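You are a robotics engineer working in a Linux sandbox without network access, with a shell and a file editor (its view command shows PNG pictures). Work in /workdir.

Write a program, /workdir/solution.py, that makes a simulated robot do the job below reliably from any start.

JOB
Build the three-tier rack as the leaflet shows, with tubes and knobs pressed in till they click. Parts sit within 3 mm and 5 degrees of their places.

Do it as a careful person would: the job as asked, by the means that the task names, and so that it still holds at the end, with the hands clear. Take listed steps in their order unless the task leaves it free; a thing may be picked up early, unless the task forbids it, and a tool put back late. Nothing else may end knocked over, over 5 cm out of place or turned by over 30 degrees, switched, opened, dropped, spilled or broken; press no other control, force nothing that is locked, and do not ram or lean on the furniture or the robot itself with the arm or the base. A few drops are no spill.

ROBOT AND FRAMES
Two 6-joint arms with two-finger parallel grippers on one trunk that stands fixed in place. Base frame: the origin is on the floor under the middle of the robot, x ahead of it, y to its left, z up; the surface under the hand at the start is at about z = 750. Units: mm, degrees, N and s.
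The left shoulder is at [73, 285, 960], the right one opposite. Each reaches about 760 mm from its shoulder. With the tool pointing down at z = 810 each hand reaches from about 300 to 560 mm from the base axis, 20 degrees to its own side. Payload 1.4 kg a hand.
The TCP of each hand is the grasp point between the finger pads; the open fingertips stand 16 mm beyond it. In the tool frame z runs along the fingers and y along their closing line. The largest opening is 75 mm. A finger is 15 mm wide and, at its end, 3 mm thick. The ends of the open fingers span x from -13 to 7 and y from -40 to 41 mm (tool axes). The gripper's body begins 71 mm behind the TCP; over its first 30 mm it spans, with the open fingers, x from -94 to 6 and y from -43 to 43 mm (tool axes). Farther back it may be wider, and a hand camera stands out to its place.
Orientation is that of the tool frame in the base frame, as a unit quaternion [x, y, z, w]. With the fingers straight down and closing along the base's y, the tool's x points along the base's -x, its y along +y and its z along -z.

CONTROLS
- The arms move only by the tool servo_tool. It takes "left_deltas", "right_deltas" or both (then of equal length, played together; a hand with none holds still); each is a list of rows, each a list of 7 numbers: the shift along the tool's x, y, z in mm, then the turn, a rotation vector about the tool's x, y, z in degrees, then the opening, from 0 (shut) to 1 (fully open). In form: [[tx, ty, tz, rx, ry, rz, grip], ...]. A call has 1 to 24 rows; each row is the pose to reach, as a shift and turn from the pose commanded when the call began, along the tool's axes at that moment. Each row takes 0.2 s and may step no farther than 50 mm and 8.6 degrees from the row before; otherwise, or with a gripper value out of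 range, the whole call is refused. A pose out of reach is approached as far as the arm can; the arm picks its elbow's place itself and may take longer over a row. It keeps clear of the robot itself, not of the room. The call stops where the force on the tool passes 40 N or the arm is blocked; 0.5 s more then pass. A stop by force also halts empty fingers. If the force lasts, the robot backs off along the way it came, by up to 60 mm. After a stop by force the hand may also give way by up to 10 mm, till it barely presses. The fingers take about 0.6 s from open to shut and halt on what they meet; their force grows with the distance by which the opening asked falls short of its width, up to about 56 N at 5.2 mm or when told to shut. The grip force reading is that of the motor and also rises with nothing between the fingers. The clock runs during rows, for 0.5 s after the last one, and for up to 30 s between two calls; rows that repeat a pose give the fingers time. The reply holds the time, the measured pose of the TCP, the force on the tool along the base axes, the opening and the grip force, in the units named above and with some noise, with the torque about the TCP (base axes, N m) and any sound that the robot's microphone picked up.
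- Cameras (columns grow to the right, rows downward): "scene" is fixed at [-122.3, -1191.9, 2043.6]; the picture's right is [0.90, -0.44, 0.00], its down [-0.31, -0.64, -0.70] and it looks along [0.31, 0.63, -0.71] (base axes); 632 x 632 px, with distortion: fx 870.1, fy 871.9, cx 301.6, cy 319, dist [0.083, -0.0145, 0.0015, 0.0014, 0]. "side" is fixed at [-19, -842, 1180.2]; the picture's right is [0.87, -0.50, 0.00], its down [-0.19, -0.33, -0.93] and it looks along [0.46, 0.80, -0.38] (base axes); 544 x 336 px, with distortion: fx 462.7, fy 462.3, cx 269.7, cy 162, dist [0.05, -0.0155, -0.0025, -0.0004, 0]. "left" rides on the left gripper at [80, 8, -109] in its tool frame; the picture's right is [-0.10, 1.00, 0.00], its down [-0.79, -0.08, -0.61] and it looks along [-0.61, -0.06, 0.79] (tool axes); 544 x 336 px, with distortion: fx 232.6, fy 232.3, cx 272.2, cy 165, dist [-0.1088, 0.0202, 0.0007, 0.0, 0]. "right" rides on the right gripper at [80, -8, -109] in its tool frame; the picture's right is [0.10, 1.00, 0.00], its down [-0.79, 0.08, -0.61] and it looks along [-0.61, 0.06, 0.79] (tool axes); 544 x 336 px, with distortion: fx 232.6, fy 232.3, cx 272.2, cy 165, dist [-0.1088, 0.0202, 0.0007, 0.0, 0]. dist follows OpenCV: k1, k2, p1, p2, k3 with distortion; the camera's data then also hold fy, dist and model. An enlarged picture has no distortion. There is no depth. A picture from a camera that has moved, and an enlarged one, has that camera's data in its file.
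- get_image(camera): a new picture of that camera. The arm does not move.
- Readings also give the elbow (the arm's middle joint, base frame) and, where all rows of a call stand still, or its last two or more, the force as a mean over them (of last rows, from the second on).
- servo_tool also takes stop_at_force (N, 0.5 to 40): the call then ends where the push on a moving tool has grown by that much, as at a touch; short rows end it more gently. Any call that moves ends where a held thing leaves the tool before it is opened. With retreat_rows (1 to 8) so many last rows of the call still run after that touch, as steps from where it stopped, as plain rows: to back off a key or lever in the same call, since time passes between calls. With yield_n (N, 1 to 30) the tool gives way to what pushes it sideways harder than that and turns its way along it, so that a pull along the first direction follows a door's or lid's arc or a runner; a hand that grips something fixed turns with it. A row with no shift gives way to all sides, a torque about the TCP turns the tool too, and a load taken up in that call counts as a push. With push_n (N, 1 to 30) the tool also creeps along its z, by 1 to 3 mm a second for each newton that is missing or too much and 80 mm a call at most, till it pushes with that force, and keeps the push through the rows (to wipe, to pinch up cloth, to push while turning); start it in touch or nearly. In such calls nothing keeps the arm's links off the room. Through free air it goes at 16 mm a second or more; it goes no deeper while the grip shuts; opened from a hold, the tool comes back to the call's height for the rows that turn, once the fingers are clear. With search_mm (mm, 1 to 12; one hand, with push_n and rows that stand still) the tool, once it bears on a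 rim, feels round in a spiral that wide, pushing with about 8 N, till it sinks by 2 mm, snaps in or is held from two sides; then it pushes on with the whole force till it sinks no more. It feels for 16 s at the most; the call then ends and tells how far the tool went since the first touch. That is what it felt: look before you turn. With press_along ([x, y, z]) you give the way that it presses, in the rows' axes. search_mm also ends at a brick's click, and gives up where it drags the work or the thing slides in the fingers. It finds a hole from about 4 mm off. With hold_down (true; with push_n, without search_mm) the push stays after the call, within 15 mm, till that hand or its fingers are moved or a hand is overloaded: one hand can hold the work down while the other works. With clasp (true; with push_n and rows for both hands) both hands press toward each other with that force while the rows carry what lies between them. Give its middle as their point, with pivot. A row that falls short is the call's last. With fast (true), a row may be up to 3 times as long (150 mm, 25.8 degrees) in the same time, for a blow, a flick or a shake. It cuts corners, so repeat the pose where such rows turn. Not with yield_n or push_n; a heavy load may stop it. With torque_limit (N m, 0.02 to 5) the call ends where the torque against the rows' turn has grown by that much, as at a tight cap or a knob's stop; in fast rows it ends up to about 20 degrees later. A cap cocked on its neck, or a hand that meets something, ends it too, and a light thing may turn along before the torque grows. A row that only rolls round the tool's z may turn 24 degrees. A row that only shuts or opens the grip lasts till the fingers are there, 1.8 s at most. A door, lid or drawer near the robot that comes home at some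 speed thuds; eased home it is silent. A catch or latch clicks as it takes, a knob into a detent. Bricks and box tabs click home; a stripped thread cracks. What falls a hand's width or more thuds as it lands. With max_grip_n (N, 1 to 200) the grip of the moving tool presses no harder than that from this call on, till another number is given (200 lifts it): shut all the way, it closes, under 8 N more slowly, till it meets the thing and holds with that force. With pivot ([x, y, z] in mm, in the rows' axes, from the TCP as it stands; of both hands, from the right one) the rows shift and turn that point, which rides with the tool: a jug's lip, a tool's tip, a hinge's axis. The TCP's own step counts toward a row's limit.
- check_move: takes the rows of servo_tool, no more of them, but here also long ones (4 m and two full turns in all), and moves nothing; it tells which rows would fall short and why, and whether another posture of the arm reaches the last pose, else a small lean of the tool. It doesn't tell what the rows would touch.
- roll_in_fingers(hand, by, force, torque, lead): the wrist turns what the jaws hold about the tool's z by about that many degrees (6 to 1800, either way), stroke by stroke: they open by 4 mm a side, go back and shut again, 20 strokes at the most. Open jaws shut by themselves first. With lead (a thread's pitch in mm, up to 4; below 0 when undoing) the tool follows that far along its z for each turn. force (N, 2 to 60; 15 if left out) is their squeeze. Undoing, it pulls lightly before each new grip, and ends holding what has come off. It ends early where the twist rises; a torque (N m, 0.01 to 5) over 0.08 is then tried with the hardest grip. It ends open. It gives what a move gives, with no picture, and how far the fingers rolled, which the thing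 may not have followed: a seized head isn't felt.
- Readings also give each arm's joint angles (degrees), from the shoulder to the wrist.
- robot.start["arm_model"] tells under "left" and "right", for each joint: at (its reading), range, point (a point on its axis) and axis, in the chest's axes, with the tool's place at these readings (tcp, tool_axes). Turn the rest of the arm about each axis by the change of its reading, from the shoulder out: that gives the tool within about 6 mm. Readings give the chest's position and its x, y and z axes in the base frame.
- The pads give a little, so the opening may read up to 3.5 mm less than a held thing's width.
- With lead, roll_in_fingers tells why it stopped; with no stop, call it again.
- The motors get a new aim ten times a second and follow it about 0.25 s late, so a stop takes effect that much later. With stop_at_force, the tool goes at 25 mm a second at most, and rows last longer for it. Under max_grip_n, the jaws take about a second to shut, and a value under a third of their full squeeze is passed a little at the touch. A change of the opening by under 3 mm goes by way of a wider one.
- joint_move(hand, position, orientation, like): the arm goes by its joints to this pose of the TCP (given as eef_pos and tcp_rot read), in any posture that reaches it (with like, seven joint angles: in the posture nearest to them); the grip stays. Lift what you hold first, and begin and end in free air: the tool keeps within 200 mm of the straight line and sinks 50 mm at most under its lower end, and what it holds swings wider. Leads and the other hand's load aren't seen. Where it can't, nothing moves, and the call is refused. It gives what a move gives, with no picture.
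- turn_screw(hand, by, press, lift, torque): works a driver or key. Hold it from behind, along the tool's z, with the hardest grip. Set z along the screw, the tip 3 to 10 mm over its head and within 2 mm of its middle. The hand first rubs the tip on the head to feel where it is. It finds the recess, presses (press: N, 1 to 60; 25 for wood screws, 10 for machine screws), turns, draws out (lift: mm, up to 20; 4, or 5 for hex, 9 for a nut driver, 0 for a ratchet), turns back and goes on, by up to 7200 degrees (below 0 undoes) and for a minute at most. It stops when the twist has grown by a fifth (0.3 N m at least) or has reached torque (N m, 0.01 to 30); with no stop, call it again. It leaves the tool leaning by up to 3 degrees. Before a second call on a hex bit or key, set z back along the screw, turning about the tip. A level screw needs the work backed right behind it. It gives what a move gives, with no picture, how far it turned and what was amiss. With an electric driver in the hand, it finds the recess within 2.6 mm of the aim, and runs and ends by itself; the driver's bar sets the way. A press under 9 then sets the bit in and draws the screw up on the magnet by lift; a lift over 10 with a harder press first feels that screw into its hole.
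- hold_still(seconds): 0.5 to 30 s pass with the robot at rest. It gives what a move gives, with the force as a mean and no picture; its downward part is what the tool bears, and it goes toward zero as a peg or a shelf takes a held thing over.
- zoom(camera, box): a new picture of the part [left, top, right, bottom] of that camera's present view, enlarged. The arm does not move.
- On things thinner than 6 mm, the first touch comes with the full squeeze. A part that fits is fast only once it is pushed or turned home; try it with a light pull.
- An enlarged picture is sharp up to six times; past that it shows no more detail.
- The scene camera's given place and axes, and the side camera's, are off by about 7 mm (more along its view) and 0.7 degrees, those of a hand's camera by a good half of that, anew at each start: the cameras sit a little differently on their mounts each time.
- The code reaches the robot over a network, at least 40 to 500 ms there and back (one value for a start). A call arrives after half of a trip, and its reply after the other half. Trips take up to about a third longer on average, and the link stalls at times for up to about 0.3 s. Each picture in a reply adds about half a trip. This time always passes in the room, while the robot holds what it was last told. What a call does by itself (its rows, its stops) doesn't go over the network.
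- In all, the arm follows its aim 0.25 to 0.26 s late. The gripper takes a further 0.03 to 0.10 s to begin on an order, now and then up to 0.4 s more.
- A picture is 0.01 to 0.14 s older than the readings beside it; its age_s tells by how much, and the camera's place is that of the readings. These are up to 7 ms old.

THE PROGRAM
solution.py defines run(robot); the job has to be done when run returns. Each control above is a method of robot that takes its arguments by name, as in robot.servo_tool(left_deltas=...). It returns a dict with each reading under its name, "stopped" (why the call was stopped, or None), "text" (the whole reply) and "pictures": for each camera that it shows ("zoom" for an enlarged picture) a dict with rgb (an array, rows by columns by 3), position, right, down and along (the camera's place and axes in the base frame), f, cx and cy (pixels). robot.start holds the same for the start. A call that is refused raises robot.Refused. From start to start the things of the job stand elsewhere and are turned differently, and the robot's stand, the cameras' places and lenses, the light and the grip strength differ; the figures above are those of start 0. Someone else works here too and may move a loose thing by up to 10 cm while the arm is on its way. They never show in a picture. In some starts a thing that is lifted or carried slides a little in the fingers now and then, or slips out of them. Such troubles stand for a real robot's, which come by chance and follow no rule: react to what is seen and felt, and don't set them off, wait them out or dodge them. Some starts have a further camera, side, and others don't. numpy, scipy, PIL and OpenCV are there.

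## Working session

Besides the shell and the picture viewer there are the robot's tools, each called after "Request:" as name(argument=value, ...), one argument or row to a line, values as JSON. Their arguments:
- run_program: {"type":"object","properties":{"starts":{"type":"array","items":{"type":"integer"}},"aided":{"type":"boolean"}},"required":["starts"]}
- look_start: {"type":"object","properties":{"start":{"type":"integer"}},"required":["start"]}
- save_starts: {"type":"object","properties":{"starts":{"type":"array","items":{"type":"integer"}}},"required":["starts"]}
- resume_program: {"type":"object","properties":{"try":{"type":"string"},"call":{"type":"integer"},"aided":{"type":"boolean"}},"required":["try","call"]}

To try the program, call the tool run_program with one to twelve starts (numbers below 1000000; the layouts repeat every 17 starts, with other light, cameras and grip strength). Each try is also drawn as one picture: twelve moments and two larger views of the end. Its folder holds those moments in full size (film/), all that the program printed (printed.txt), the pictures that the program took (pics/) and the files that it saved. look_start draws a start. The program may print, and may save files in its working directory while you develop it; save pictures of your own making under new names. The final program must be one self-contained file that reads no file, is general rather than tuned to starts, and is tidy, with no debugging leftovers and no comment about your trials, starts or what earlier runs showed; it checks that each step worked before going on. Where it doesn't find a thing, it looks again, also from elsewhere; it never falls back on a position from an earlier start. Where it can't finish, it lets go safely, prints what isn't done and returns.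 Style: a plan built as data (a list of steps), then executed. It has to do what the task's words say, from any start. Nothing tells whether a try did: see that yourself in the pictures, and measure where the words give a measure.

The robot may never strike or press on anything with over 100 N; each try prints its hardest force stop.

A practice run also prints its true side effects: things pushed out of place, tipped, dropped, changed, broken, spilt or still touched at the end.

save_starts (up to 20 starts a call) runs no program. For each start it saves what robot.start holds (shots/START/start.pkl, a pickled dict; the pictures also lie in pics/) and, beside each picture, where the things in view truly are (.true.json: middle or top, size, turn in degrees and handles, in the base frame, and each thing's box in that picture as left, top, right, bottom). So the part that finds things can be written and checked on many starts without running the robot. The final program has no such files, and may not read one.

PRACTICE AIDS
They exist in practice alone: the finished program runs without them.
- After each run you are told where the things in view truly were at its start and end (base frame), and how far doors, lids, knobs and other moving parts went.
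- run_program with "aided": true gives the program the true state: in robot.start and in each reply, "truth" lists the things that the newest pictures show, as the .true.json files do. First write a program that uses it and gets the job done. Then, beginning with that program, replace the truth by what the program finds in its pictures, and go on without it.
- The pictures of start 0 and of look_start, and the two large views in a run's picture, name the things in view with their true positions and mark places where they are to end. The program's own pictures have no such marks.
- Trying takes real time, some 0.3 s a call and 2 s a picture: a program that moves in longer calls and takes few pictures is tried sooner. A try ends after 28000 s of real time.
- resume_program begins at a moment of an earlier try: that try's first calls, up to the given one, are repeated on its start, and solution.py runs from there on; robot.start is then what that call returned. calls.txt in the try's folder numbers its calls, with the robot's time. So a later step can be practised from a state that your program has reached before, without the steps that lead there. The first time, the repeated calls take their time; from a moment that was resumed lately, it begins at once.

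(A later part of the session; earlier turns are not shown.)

Request:
run_program(
  starts=[0,1,5,12],
)

```text
start 0: the program ran to its end; ended at 254 s after 226 calls; force stops 0; side effects: none; picture: runs/011_start0/film.png
truly, at the start (base frame, mm): green bottom tray middle [500.0, -53.0, 773.0], turned -179.0 degrees; pink middle tray middle [564.0, 156.0, 777.0], turned -84.0 degrees; cream top tray middle [400.0, 215.0, 777.0], turned -90.0 degrees; hanging cup middle [353.0, 70.0, 774.0], turned -169.0 degrees; hanging cup middle [313.0, -79.0, 774.0], turned 114.0 degrees; tray divider middle [345.0, -280.0, 781.0], turned -90.0 degrees; tray divider middle [345.0, -350.0, 781.0], turned -90.0 degrees; tray divider middle [345.0, -420.0, 781.0], turned -90.0 degrees; rack tube middle [560.0, -266.0, 808.0], turned 90.0 degrees; rack tube middle [560.0, -322.0, 808.0], turned 90.0 degrees; rack tube middle [560.0, -378.0, 808.0], turned 90.0 degrees; rack tube middle [560.0, -434.0, 808.0], turned 90.0 degrees; rack tube middle [505.0, -266.0, 808.0], turned 90.0 degrees; rack tube middle [505.0, -322.0, 808.0], turned 90.0 degrees; rack tube middle [505.0, -378.0, 808.0], turned 90.0 degrees; rack tube middle [505.0, -434.0, 808.0], turned 90.0 degrees
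truly, at the end (base frame, mm): green bottom tray middle [343.0, -80.0, 773.0], turned -149.0 degrees; pink middle tray middle [564.0, 156.0, 777.0], turned -84.0 degrees; cream top tray middle [400.0, 215.0, 777.0], turned -90.0 degrees; hanging cup middle [353.0, 70.0, 774.0], turned -169.0 degrees; hanging cup middle [397.0, 522.0, 774.0], turned -30.0 degrees; tray divider middle [345.0, -280.0, 781.0], turned -90.0 degrees; tray divider middle [345.0, -350.0, 781.0], turned -90.0 degrees; tray divider middle [343.0, -80.0, 785.0], turned 31.0 degrees; rack tube middle [560.0, -266.0, 808.0], turned 90.0 degrees; rack tube middle [560.0, -322.0, 808.0], turned 90.0 degrees; rack tube middle [560.0, -378.0, 808.0], turned 90.0 degrees; rack tube middle [560.0, -434.0, 808.0], turned 90.0 degrees; rack tube middle [397.0, -3.0, 833.0], turned 139.0 degrees; rack tube middle [505.0, -322.0, 808.0], turned 90.0 degrees; rack tube middle [505.0, -378.0, 808.0], turned 90.0 degrees; rack tube middle [505.0, -434.0, 808.0], turned 90.0 degrees
step 3 calls 226 sim 253s cpu 34s mem 222

start 1: the program ran to its end; ended at 303 s after 204 calls; force stops 0; side effects: none; picture: runs/011_start1/film.png
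truly, at the start (base frame, mm): green bottom tray middle [440.0, 100.0, 773.0], turned 14.0 degrees; pink middle tray middle [581.0, 456.0, 775.0], turned 174.0 degrees; cream top tray middle [326.0, 357.0, 777.0], turned -49.0 degrees; hanging cup middle [319.0, 601.0, 774.0], turned -78.0 degrees; hanging cup middle [232.0, 54.0, 774.0], turned 67.0 degrees; tray divider middle [295.0, -80.0, 781.0], turned -90.0 degrees; tray divider middle [295.0, -150.0, 781.0], turned -90.0 degrees; tray divider middle [295.0, -220.0, 781.0], turned -90.0 degrees; rack tube middle [510.0, -66.0, 808.0], turned 90.0 degrees; rack tube middle [510.0, -122.0, 808.0], turned 90.0 degrees; rack tube middle [510.0, -178.0, 808.0], turned 90.0 degrees; rack tube middle [510.0, -234.0, 808.0], turned 90.0 degrees; rack tube middle [455.0, -66.0, 808.0], turned 90.0 degrees; rack tube middle [455.0, -122.0, 808.0], turned 90.0 degrees; rack tube middle [455.0, -178.0, 808.0], turned 90.0 degrees; rack tube middle [455.0, -234.0, 808.0], turned 90.0 degrees
truly, at the end (base frame, mm): green bottom tray middle [320.0, 46.0, 773.0], turned 0.0 degrees; pink middle tray middle [581.0, 456.0, 775.0], turned 174.0 degrees; cream top tray middle [326.0, 357.0, 777.0], turned -49.0 degrees; hanging cup middle [319.0, 601.0, 774.0], turned -78.0 degrees; hanging cup middle [483.0, -352.0, 774.0], turned -61.0 degrees; tray divider middle [295.0, -80.0, 781.0], turned -90.0 degrees; tray divider middle [320.0, 46.0, 785.0], turned 0.0 degrees; tray divider middle [295.0, -220.0, 781.0], turned -90.0 degrees; rack tube middle [510.0, -66.0, 808.0], turned 90.0 degrees; rack tube middle [510.0, -122.0, 808.0], turned 90.0 degrees; rack tube middle [510.0, -178.0, 808.0], turned 90.0 degrees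; rack tube middle [510.0, -234.0, 808.0], turned 90.0 degrees; rack tube middle [406.0, 84.0, 833.0], turned 91.0 degrees; rack tube middle [455.0, -122.0, 808.0], turned 90.0 degrees; rack tube middle [455.0, -178.0, 808.0], turned 90.0 degrees; rack tube middle [455.0, -234.0, 808.0], turned 90.0 degrees
step 3 calls 204 sim 302s cpu 38s mem 219

start 5: the program ran to its end; ended at 218 s after 186 calls; force stops 0; side effects: none; picture: runs/011_start5/film.png
truly, at the start (base frame, mm): green bottom tray middle [371.0, 50.0, 773.0], turned 139.0 degrees; pink middle tray middle [541.0, 328.0, 777.0], turned -101.0 degrees; cream top tray middle [404.0, 356.0, 777.0], turned -101.0 degrees; hanging cup middle [288.0, 453.0, 782.0], turned 102.0 degrees; hanging cup middle [253.0, 295.0, 782.0], turned -26.0 degrees; tray divider middle [345.0, -180.0, 781.0], turned -90.0 degrees; tray divider middle [345.0, -250.0, 781.0], turned -90.0 degrees; tray divider middle [345.0, -320.0, 781.0], turned -90.0 degrees; rack tube middle [560.0, -166.0, 808.0], turned 90.0 degrees; rack tube middle [560.0, -222.0, 808.0], turned 90.0 degrees; rack tube middle [560.0, -278.0, 808.0], turned 90.0 degrees; rack tube middle [560.0, -334.0, 808.0], turned 90.0 degrees; rack tube middle [505.0, -166.0, 808.0], turned 90.0 degrees; rack tube middle [505.0, -222.0, 808.0], turned 90.0 degrees; rack tube middle [505.0, -278.0, 808.0], turned 90.0 degrees; rack tube middle [505.0, -334.0, 808.0], turned 90.0 degrees
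truly, at the end (base frame, mm): green bottom tray middle [331.0, 15.0, 773.0], turned 149.0 degrees; pink middle tray middle [541.0, 328.0, 777.0], turned -101.0 degrees; cream top tray middle [404.0, 356.0, 777.0], turned -101.0 degrees; hanging cup middle [288.0, 453.0, 782.0], turned 102.0 degrees; hanging cup middle [253.0, 295.0, 782.0], turned -26.0 degrees; tray divider middle [331.0, 15.0, 785.0], turned -31.0 degrees; tray divider middle [345.0, -250.0, 781.0], turned -90.0 degrees; tray divider middle [345.0, -320.0, 781.0], turned -90.0 degrees; rack tube middle [560.0, -166.0, 808.0], turned 90.0 degrees; rack tube middle [560.0, -222.0, 808.0], turned 90.0 degrees; rack tube middle [560.0, -278.0, 808.0], turned 90.0 degrees; rack tube middle [560.0, -334.0, 808.0], turned 90.0 degrees; rack tube middle [425.0, 4.0, 833.0], turned 119.0 degrees; rack tube middle [505.0, -222.0, 808.0], turned 90.0 degrees; rack tube middle [505.0, -278.0, 808.0], turned 90.0 degrees; rack tube middle [505.0, -334.0, 808.0], turned 90.0 degrees
step 3 calls 186 sim 218s cpu 52s mem 204

start 12: the program ran to its end; ended at 339 s after 204 calls; force stops 0; side effects: none; picture: runs/011_start12/film.png
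truly, at the start (base frame, mm): green bottom tray middle [305.0, 123.0, 773.0], turned -49.0 degrees; pink middle tray middle [493.0, 409.0, 777.0], turned -92.0 degrees; cream top tray middle [353.0, 415.0, 777.0], turned -92.0 degrees; hanging cup middle [205.0, 453.0, 780.0], turned -141.0 degrees; hanging cup middle [470.0, 224.0, 774.0], turned -57.0 degrees; tray divider middle [295.0, -80.0, 781.0], turned -90.0 degrees; tray divider middle [295.0, -150.0, 781.0], turned -90.0 degrees; tray divider middle [295.0, -220.0, 781.0], turned -90.0 degrees; rack tube middle [510.0, -66.0, 808.0], turned 90.0 degrees; rack tube middle [510.0, -122.0, 808.0], turned 90.0 degrees; rack tube middle [510.0, -178.0, 808.0], turned 90.0 degrees; rack tube middle [510.0, -234.0, 808.0], turned 90.0 degrees; rack tube middle [455.0, -66.0, 808.0], turned 90.0 degrees; rack tube middle [455.0, -122.0, 808.0], turned 90.0 degrees; rack tube middle [455.0, -178.0, 808.0], turned 90.0 degrees; rack tube middle [455.0, -234.0, 808.0], turned 90.0 degrees
truly, at the end (base frame, mm): green bottom tray middle [283.0, 80.0, 773.0], turned -31.0 degrees; pink middle tray middle [493.0, 409.0, 777.0], turned -92.0 degrees; cream top tray middle [353.0, 415.0, 777.0], turned -92.0 degrees; hanging cup middle [205.0, 453.0, 780.0], turned -141.0 degrees; hanging cup middle [470.0, 224.0, 774.0], turned -57.0 degrees; tray divider middle [283.0, 81.0, 785.0], turned -31.0 degrees; tray divider middle [295.0, -150.0, 781.0], turned -90.0 degrees; tray divider middle [295.0, -220.0, 781.0], turned -90.0 degrees; rack tube middle [510.0, -66.0, 808.0], turned 90.0 degrees; rack tube middle [510.0, -122.0, 808.0], turned 90.0 degrees; rack tube middle [510.0, -178.0, 808.0], turned 90.0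 degrees; rack tube middle [510.0, -234.0, 808.0], turned 90.0 degrees; rack tube middle [376.0, 70.0, 833.0], turned 119.0 degrees; rack tube middle [455.0, -122.0, 808.0], turned 90.0 degrees; rack tube middle [455.0, -178.0, 808.0], turned 90.0 degrees; rack tube middle [455.0, -234.0, 808.0], turned 90.0 degrees
step 3 calls 204 sim 338s cpu 66s mem 208
```

```bash
cd /workdir && ls && wc -l src/* && cat dev.cfg && cat build.sh && ls runs | tail -20
```

```text
__pycache__
an1.py
an2.py
an3.py
armerr.pkl
build.sh
c1.py
c2.py
c3.py
c4.py
c5.py
c6.py
cal1.py
cal2.py
cal3.py
cal4.py
cov1.py
dev.cfg
e1.py
e2.py
e3.py
e4.py
e5.py
fake.py
geo.py
kin.py
kin0.py
log.txt
mk.sh
mont.py
pics
q1.py
q2.py
rp.py
runs
shapes0.py
shots
solution.py
src
start0
t1.py
tr.py
v
xlib.py
   25 src/a_head.py
  123 src/b_frames.py
  212 src/c_shapes.py
   99 src/c_tkinds.py
  370 src/d_vision.py
  216 src/e_arm.py
  115 src/f_room.py
  312 src/g_bench.py
  158 src/h_plan.py
  325 src/i_job.py
  117 src/z_dev.py
 2072 total
stop=3
#!/bin/bash
# build.sh [final]
cd /workdir
if [ "$1" = final ]; then cat src/[a-y]_*.py > solution.py; else cat src/*.py > solution.py; fi
python3 -m py_compile solution.py
002_start1
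003_start13
004_start13
005_start13
006_start12
006_start13
006_start4
007_start13
007_start4
008_start13
009_start13
009_start2
010_start0
010_start1
010_start12
010_start5
011_start0
011_start1
011_start12
011_start5
```

```bash
cd /workdir && cat src/a_head.py src/b_frames.py src/c_shapes.py src/c_tkinds.py
```

```text
"""Build the three-tier rack of the leaflet with two soft arms.

The hand cameras find the parts by fitting their known outlines to the pictures.
One hand carries a part while both cameras watch it being lined up with its seat.
Lengths are in mm, angles in degrees, forces in N; a pose is a 4 x 4 matrix.
"""
import itertools
import math
from collections import namedtuple

import cv2
import numpy as np
from scipy.optimize import least_squares
from scipy.spatial import ConvexHull, KDTree
from scipy.spatial.transform import Rotation

TABLE = 750.0
RAD = math.pi / 180
UP = np.array([0.0, 0.0, 1.0])


class Trouble(Exception):
    """Something did not work out; the step that met it looks again and starts over."""


# ---------------------------------------------------------------- poses

def move(x=0.0, y=0.0, z=0.0):
    return np.array([[1, 0, 0, x], [0, 1, 0, y], [0, 0, 1, z], [0, 0, 0, 1.0]])


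def rx(angle):
    c, s = math.cos(angle * RAD), math.sin(angle * RAD)
    return np.array([[1, 0, 0, 0], [0, c, -s, 0], [0, s, c, 0], [0, 0, 0, 1]])


def ry(angle):
    c, s = math.cos(angle * RAD), math.sin(angle * RAD)
    return np.array([[c, 0, s, 0], [0, 1, 0, 0], [-s, 0, c, 0], [0, 0, 0, 1]])


def rz(angle):
    c, s = math.cos(angle * RAD), math.sin(angle * RAD)
    return np.array([[c, -s, 0, 0], [s, c, 0, 0], [0, 0, 1, 0], [0, 0, 0, 1]])


def make_pose(axes, origin):
    pose = np.eye(4)
    pose[:3, :3], pose[:3, 3] = axes, origin
    return pose


def inv(pose):
    return make_pose(pose[:3, :3].T, -pose[:3, :3].T @ pose[:3, 3])


def apply(pose, points):
    return np.asarray(points, float) @ pose[:3, :3].T + pose[:3, 3]


def nudge(pose, change):
    """Shift a pose by change[:3] and turn it about its own origin by the rotation vector change[3:]."""
    turn = cv2.Rodrigues(np.asarray(change[3:], float) * RAD)[0]
    return make_pose(turn @ pose[:3, :3], pose[:3, 3] + change[:3])


def offset(pose, base):
    """The change that nudges base into pose."""
    turn = Rotation.from_matrix(pose[:3, :3] @ base[:3, :3].T).as_rotvec(degrees=True)
    return np.r_[pose[:3, 3] - base[:3, 3], turn]


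def norm(vector):
    return np.linalg.norm(vector, axis=-1)


def bearing(vector):
    return math.atan2(vector[1], vector[0]) / RAD


def angle_between(a, b):
    return math.acos(np.clip(a @ b / (norm(a) * norm(b)), -1, 1)) / RAD


def spread(*sigmas):
    return np.diag(np.square(np.array(sigmas, float)))


def pointing(heading, lean):
    """Tool axes with the fingers down, leaning towards the heading and closing across it."""
    return rz(heading) @ ry(180 - lean)


# ---------------------------------------------------------------- kinematics

JOINT_LOW = np.array([-148, -88, 30, -88, 2, -118.0])
JOINT_HIGH = np.array([148, 118, 160, 88, 178, 118.0])
UPPER_ARM, FOREARM, FOREARM_BEND = 264.0, math.hypot(60, 245), math.atan2(60, 245)
WRIST_TO_TOOL = move(44, 0, 166.3)


def arm_base(side):
    """side is +1 for the left arm and -1 for the right one."""
    return np.array([60.0, 300.0 * side, 960.0])


def chain(side, q):
    """The frames of the six joints, and last that of the tool."""
    links = (move(*arm_base(side)) @ rz(-side * q[0]), move(x=20) @ ry(q[1]), move(z=UPPER_ARM) @ ry(q[2]),
             move(-60, 0, 245) @ ry(q[3]), move(z=74) @ rx(-side * q[4]), ry(q[5]), rx(90 * side) @ WRIST_TO_TOOL)
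    return list(itertools.accumulate(links, np.matmul))


def forward(side, q):
    return chain(side, q)[-1]


def jacobian(side, q):
    """How the tool shifts (mm) and turns (degrees) for each degree of each joint."""
    f = chain(side, q)
    axes = np.array([-side * f[0][:3, 2], f[1][:3, 1], f[2][:3, 1], f[3][:3, 1], -side * f[4][:3, 0], f[5][:3, 1]])
    levers = f[6][:3, 3] - np.array([joint[:3, 3] for joint in f[:6]])
    return np.vstack([np.cross(axes, levers).T * RAD, axes.T])


def inverse(side, pose):
    """The joint angles for a tool pose, or None where it is too far away."""
    x, y, z = pose[:3, 3] - pose[:3, :3] @ WRIST_TO_TOOL[:3, 3] - arm_base(side)
    heading = math.atan2(y, x)
    local = rz(-heading / RAD) @ pose
    lean = math.atan2(local[0, 2], local[2, 2]) % math.tau
    out, up = math.hypot(x, y) - 20 - 74 * math.sin(lean), z - 74 * math.cos(lean)
    cosine = (out ** 2 + up ** 2 - UPPER_ARM ** 2 - FOREARM ** 2) / (2 * UPPER_ARM * FOREARM)
    if abs(cosine) > 1:
        return None
    bend = math.acos(cosine)
    shoulder = math.atan2(out, up) - math.atan2(FOREARM * math.sin(bend), UPPER_ARM + FOREARM * cosine)
    elbow = bend + FOREARM_BEND
    swing = math.acos(min(1.0, max(-1.0, -side * local[1, 2])))
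    roll = math.atan2(-side * local[1, 0], local[1, 1])
    return np.array([-side * heading, shoulder, elbow, lean - shoulder - elbow, swing, roll]) / RAD


def joint_room(q):
    """Degrees left to the nearest end of a joint's range."""
    return -90.0 if q is None else min((q - JOINT_LOW).min(), (JOINT_HIGH - q).min())


# ---------------------------------------------------------------- shapes of the parts and of the gripper

class Solid:
    """A convex body, kept as corners and as a fixed number of bounding planes."""
    PLANES = 16

    def __init__(self, corners):
        self.corners = np.array(corners, float)
        planes = np.unique(ConvexHull(self.corners).equations.round(4), axis=0)
        self.planes = planes[np.arange(self.PLANES) % len(planes)]
        self.middle = self.corners.mean(0)
        self.radius = norm(self.corners - self.middle).max()


def box(xs, ys, zs):
    return list(itertools.product(xs, ys, zs))


def arc(radius, z, centre=(0, 0), count=12, start=0, sweep=360):
    a = np.linspace(start, start + sweep, count + 1) * RAD
    return np.c_[centre[0] + radius * np.cos(a), centre[1] + radius * np.sin(a), np.full(count + 1, float(z))]


def rounded_rectangle(half_x, half_y, radius, z):
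    corners = [arc(radius, z, (sx * (half_x - radius), sy * (half_y - radius)), 4, 90 * i, 90)
               for i, (sx, sy) in enumerate(((1, 1), (-1, 1), (-1, -1), (1, -1)))]
    return np.vstack(corners + [corners[0][:1]])


class Shape:
    """Sharp edges, round sides whose outline depends on the viewpoint, and solids that hide and collide."""

    def __init__(self, spacing):
        self.spacing = spacing
        self.points, self.tangents = np.zeros((0, 3)), np.zeros((0, 3))
        self.sides, self.solids = [], []

    def line(self, corners, spacing=None):
        corners = np.array(corners, float)
        legs = np.diff(corners, axis=0)
        ends = np.r_[0, np.cumsum(norm(legs))]
        count = max(1, round(ends[-1] / (spacing or self.spacing)))
        along = (np.arange(count) + 0.5) * ends[-1] / count
        leg = np.searchsorted(ends, along) - 1
        tangents = legs[leg] / norm(legs[leg])[:, None]
        self.points = np.vstack([self.points, corners[leg] + tangents * (along - ends[leg])[:, None]])
        self.tangents = np.vstack([self.tangents, tangents])

    def circle(self, radius, z, centre=(0, 0), count=20):
        ring = arc(radius, z, centre, count)[:-1]
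        self.points = np.vstack([self.points, ring])
        self.tangents = np.vstack([self.tangents, np.cross(UP, ring - [*centre, z]) / radius])

    def round_side(self, centre, low, high, count, quadrant=None):
        """low and high are (radius, z); with a quadrant it is only the rounded corner of a box."""
        self.sides.append((np.array(centre, float), low, high, count, quadrant))
        if quadrant is None:
            self.solid(np.vstack([arc(*low, centre)[:-1], arc(*high, centre)[:-1]]))

    def solid(self, corners):
        self.solids.append(Solid(corners))

    def walls(self, half_x, half_y, thickness, bottom, top):
        for s in (1, -1):
            self.solid(box((s * (half_x - thickness), s * half_x), (3.5 - half_y, half_y - 3.5), (bottom, top)))
            self.solid(box((3.5 - half_x, half_x - 3.5), (s * (half_y - thickness), s * half_y), (bottom, top)))
        self.solid(box((2 - half_x, half_x - 2), (2 - half_y, half_y - 2), (bottom, bottom + 3)))

    def edges(self, eye):
        """Points on all edges as they run for this eye, hidden or not, and their tangents."""
        points, tangents = [self.points], [self.tangents]
        for centre, (r0, z0), (r1, z1), count, quadrant in self.sides:
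            towards = eye[:2] - centre
            cosine = (r0 + (r1 - r0) * (eye[2] - z0) / (z1 - z0)) / norm(towards)
            for sign in (1, -1) if abs(cosine) < 1 else ():
                a = math.atan2(towards[1], towards[0]) + sign * math.acos(cosine)
                out = np.array([math.cos(a), math.sin(a)])
                if quadrant is None or (out * quadrant).min() > 0:
                    start, run = np.r_[centre + r0 * out, z0], np.r_[(r1 - r0) * out, z1 - z0]
                    points.append(start + np.outer((np.arange(count) + 0.5) / count, run))
                    tangents.append(np.tile(run / norm(run), (count, 1)))
        return np.vstack(points), np.vstack(tangents)

    def finish(self):
        """Derive the corners, some points inside (for colour) and a cloud of points all over (for collisions)."""
        self.corners = np.vstack([solid.corners for solid in self.solids])
        self.middle = (self.corners.min(0) + self.corners.max(0)) / 2
        self.radius = norm(self.corners - self.middle).max()
        self.bounds = Solid(box(*zip(self.corners.min(0), self.corners.max(0))))
        cloud, chance = [self.corners], np.random.default_rng(0)
        for solid in self.solids:
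            count = round(ConvexHull(solid.corners).area / 120) + 1
            cloud.append(chance.dirichlet(np.full(len(solid.corners), 0.15), count) @ solid.corners)
        inside = self.middle + 0.85 * (np.vstack(cloud[1:]) - self.middle)
        self.inside = inside[np.linspace(0, len(inside) - 1, 30).astype(int)]
        cloud = np.vstack(cloud + [self.points])
        self.cloud = cloud[np.unique(np.round(cloud / 5), axis=0, return_index=True)[1]]
        return self


POSTS = [(85.5 * sx, 39.0 * sy) for sx in (1, -1) for sy in (1, -1)]
TRAY_HEIGHT, FOOT_HEIGHT, TUBE_LENGTH, PIN_LENGTH, STUB_LENGTH = 38.0, 8.0, 75.0, 12.0, 14.0


def tray_shape(feet):
    """The origin is level with the tops of the posts; x is the long way."""
    shape = Shape(4)
    shape.line(rounded_rectangle(74.8, 54.8, 6.3, -0.45))
    shape.line(rounded_rectangle(72.2, 52.2, 3.7, -0.45))
    shape.line(rounded_rectangle(74.8, 54.8, 6.3, -36.7))
    shape.walls(74.8, 54.8, 2.6, -TRAY_HEIGHT, -0.45)
    for post in POSTS:
        shape.round_side(post, (11.5, -TRAY_HEIGHT), (11.5, 0), 8)
        shape.circle(11.5, 0, post, 24)
        shape.circle(11.5, -TRAY_HEIGHT, post, 16)
        shape.circle(6.5, 0, post, 16)
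        if feet:
            shape.round_side(post, (10, -TRAY_HEIGHT - FOOT_HEIGHT), (10, -TRAY_HEIGHT), 1)
        sx, sy = np.sign(post)
        for x in (2.7 * sx, 5.3 * sx):
            shape.line([(x, 47.2 * sy, -32), (x, 47.2 * sy, -5.4)])
        shape.solid(box((2.7 * sx, 5.3 * sx), (47.2 * sy, 52.2 * sy), (-TRAY_HEIGHT, -3.4)))
    return shape.finish()


def stub(shape):
    shape.round_side((0, 0), (4.9, 1 - STUB_LENGTH), (4.9, 0), 6)
    shape.circle(4.9, 1 - STUB_LENGTH, count=16)


def tube_shape():
    """The origin is where the white body meets the stub below it."""
    shape = Shape(3)
    stub(shape)
    shape.round_side((0, 0), (7, 0), (7, TUBE_LENGTH), 24)
    shape.circle(7, 0, count=24)
    shape.circle(7, TUBE_LENGTH, count=24)
    shape.round_side((0, 0), (4, TUBE_LENGTH), (4, TUBE_LENGTH + 9.8), 4)
    shape.round_side((0, 0), (4, TUBE_LENGTH + 9.8), (2.4, TUBE_LENGTH + PIN_LENGTH), 1)
    shape.circle(2.4, TUBE_LENGTH + PIN_LENGTH, count=8)
    return shape.finish()


def knob_shape():
    """The origin is where the head meets the stub below it."""
    shape = Shape(2)
    stub(shape)
    shape.round_side((0, 0), (9, 0), (9, 13.7), 8)
    shape.round_side((0, 0), (9, 13.7), (6.1, 18), 3)
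    shape.circle(9, 0, count=24)
    shape.circle(6.1, 18, count=16)
    return shape.finish()


def divider_shape():
    """The origin is the middle of the flat lower edge; y is the long way."""
    shape = Shape(3)
    half = [(48.1, 0), (51, 4.2), (51, 32), (22, 46)]
    contour = half + [(-y, z) for y, z in half[::-1]]
    for x in (1.9, -1.9):
        shape.line([(x, y, z) for y, z in contour + contour[:1]])
    for y, z in contour:
        shape.line([(1.9, y, z), (-1.9, y, z)], 2)
    shape.solid([(x, y, z) for x in (1.9, -1.9) for y, z in contour])
    return shape.finish()


def cup_shape():
    """The origin is the middle of the bottom; the hook is on the side of +x."""
    shape = Shape(2.5)
    shape.line(rounded_rectangle(20, 23, 4.6, 44.7))
    shape.line(rounded_rectangle(17.5, 20.5, 2.1, 44.7))
    shape.line(rounded_rectangle(20, 23, 4.6, 1.2))
    shape.walls(20, 23, 2.5, 0, 44.7)
    for sx, sy in itertools.product((1, -1), repeat=2):
        shape.round_side((15.4 * sx, 18.4 * sy), (4.6, 2), (4.6, 43.7), 14, (sx, sy))
    for y in (16, -16):
        shape.line([(17.4, y, 47.9), (28, y, 47.9), (28, y, 33.2), (25.3, y, 33.2), (25.3, y, 45.3), (20, y, 45.3)], 2)
    for x, z in ((17.4, 47.9), (28, 47.9), (28, 33.2)):
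        shape.line([(x, -16, z), (x, 16, z)])
    shape.solid(box((17.4, 28), (-16, 16), (45.3, 47.9)))
    shape.solid(box((25.3, 28), (-16, 16), (33.2, 47.9)))
    return shape.finish()


FINGER = [Solid([(x, y, z) for x, z, thickness in corners for y in (0, thickness)]) for corners in (
    [(6.5, 12.8, 2.5), (-7, 15.6, 2.5), (-32, -16, 6.3), (7.7, -16, 6.3)],
    [(-32, -16, 6.3), (7.7, -16, 6.3), (-76, -64, 26), (8, -64, 26)])]
HAND_BODY = [Solid(box((-94, 7), (-45, 45), (-101, -62))), Solid(box((-85, -5), (-38, 38), (-205, -101))),
             Solid(box((-5, 95), (-20, 20), (-150, -125)))]
CAMERA_BODY = Solid(apply(move(92, 0, -124) @ ry(-38), box((-15, 15), (-23, 23), (-15, 15))))


def finger_poses(opening):
    return [move(y=opening / 2), move(y=-opening / 2) @ np.diag([1.0, -1, 1, 1])]


def fingers_shape(opening):
    """The outline of the fingers as their own camera sees them."""
    shape = Shape(2)
    for pose in finger_poses(opening):
        shape.line(apply(pose, [(8, 21.5, -52.6), (7.7, 6.2, -15.6), (6.5, 2, 12.8), (6.5, 0, 12.8),
                                (-7, 0, 15.6), (-36.5, 0.75, -22)]))
    return shape


def gripper_solids(opening):
    """The gripper as (solid, pose in the tool frame), fingers first."""
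    fingers = [(solid, pose) for pose in finger_poses(opening) for solid in FINGER]
    return fingers + [(solid, np.eye(4)) for solid in HAND_BODY + [CAMERA_BODY]]


# ---------------------------------------------------------------- the kinds of part, how to grasp them, and the plan

Colour = namedtuple("Colour", "tint leeway shade")      # log(red / green), log(blue / green); lightness against the table
Grasp = namedtuple("Grasp", "pose width opening cost")  # the tool in the part's frame; the part's width; opening to come with
Step = namedtuple("Step", "leaflet kind tier")

LEANS = (12, 22, 30, 37, 44)
TIER = TRAY_HEIGHT + TUBE_LENGTH
TABLE_COLOUR = Colour((0, 0), (0.13, 0.15), (0.5, 9))


def pinch(point, heading, lean, width, opening, reach=8.0, cost=0.0):
    """A grasp that has this point of the part between the pads, so far beyond the TCP."""
    pose = move(*point) @ pointing(heading, lean) @ move(z=-reach)
    return Grasp(pose, width, opening, cost + ((lean - 22) / 16) ** 2)


def tray_grasps():
    walls = [((73.5 * s, y, -20), 90) for s in (1, -1) for y in (0, 14, -14)]
    walls += [((x, 53.5 * s, -20), 0) for s in (1, -1) for x in (32, -32, 50, -50)]
    return [pinch(point, heading + turn, lean, 3, 24, cost=(math.hypot(*point[:2]) - 60) / 40 + abs(point[1] * heading) / 2500)
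            for point, heading in walls for turn in (0, 180) for lean in LEANS]


def divider_grasps():
    return [pinch((0, 0, 31), heading, lean, 4, 22) for heading in (90, -90) for lean in LEANS]


def tube_grasps():
    return [pinch((0, 0, 54), heading, lean, 14, 34, reach=3) for heading in range(0, 360, 20) for lean in LEANS]


def knob_grasps():
    return [pinch((0, 0, 10), heading, lean, 18, opening, cost=(36 - opening) / 8)
            for heading in range(0, 360, 20) for lean in LEANS for opening in (36, 28)]


def cup_grasps():
    walls = [((-18.75, 0, 31), 90), ((-6, 21.75, 31), 0), ((-6, -21.75, 31), 0)]
    return [pinch(point, heading + turn, lean, 2.5, 20) for point, heading in walls for turn in (0, 180) for lean in LEANS]


class Kind:
    """What is known of one kind of part.

    period: the turn about its z after which it looks the same (0 if round).
    stand: the height of its origin over what it stands on.
    seats: its places in the frame of its tier's tray.
    entry, depth, leeway: the points that enter first, how far they go in, and how far off they may be in x and y.
    """

    def __init__(self, name, shape, colour, count, grasps, period, stand, weight, seats, entry, depth, leeway,
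                 clicks=False, cell=5, shortlist=700, wobble=1.0, aside=0.0):
        self.name, self.shape, self.colour, self.count, self.grasps = name, shape, colour, count, grasps
        self.period, self.stand, self.weight, self.seats = period, stand, weight, seats
        self.entry, self.depth, self.leeway, self.clicks = np.array(entry, float), depth, np.array(leeway), clicks
        self.cell, self.shortlist, self.wobble, self.aside = cell, shortlist, wobble, aside

    def twins(self):
        """The turns about its z that leave it the same."""
        return [rz(angle) for angle in range(0, 360, self.period or 20)]

    def standing(self):
        step = int(np.clip(600 / self.shape.radius, 6, 15))
        return [move(z=self.stand) @ rz(angle) for angle in range(0, self.period or 1, step)]


def tray_kind(name, colour, feet=False):
    return Kind(name, tray_shape(feet), colour, 1, tray_grasps(), 180, TRAY_HEIGHT + FOOT_HEIGHT * feet, 1.0,
                [move(z=TIER)], [(*post, -TRAY_HEIGHT) for post in POSTS], PIN_LENGTH, (1.3, 1.3), cell=7, shortlist=350,
                wobble=2.5)


GREEN = tray_kind("green tray", Colour((-0.28, -0.17), (0.2, 0.16), (0.2, 9)), feet=True)
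PINK = tray_kind("pink tray", Colour((0.52, 0.14), (0.3, 0.16), (0.2, 9)))
CREAM = tray_kind("cream tray", Colour((0.04, -0.2), (0.09, 0.14), (0.4, 9)))
TRAYS = [GREEN, PINK, CREAM]
DIVIDER = Kind("divider", divider_shape(), Colour((0.22, -1.3), (0.2, 0.65), (0.2, 9)), 3, divider_grasps(), 180, 0.0, 0.2,
               [move(z=3 - TRAY_HEIGHT)], [(0, 49, 0), (0, -49, 0)], 31.6, (0.7, 1.8), cell=4)
TUBE = Kind("tube", tube_shape(), Colour((0, 0), (0.14, 0.16), (0.55, 9)), 8, tube_grasps(), 0, STUB_LENGTH + 4, 0.2,
            [move(*post) for post in POSTS], [(0, 0, -STUB_LENGTH)], STUB_LENGTH, (1.0, 1.0), True, 4, 30000)
KNOB = Kind("knob", knob_shape(), Colour((-0.02, 0.05), (0.16, 0.2), (0.1, 0.75)), 4, knob_grasps(), 0, STUB_LENGTH, 0.1,
            [move(*post) for post in POSTS], [(0, 0, -STUB_LENGTH)], STUB_LENGTH, (1.0, 1.0), True, 3, 30000)
CUP = Kind("cup", cup_shape(), Colour((-0.45, 0.38), (0.35, 0.28), (0.05, 9)), 2, cup_grasps(), 360, 0.0, 0.25,
           [rz(angle) @ move(-96.2, 0, -45.3) for angle in (0, 180)], [(26.6, 16, 33.2), (26.6, -16, 33.2)], 12.1, (1.0, 1.5),
           cell=4, shortlist=300, wobble=6.0, aside=24.0)
KINDS = [*TRAYS, CUP, DIVIDER, TUBE, KNOB]

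PLAN = [
    Step(1, GREEN, 0),
    Step(2, DIVIDER, 0), *[Step(2, TUBE, 0)] * 4,
    Step(3, PINK, 0),
    Step(4, DIVIDER, 1), *[Step(4, TUBE, 1)] * 4,
    Step(5, CREAM, 1),
    Step(6, DIVIDER, 2), *[Step(6, KNOB, 2)] * 4,
    *[Step(7, CUP, 2)] * 2,
]   # tier counts the tray that the part goes onto
```

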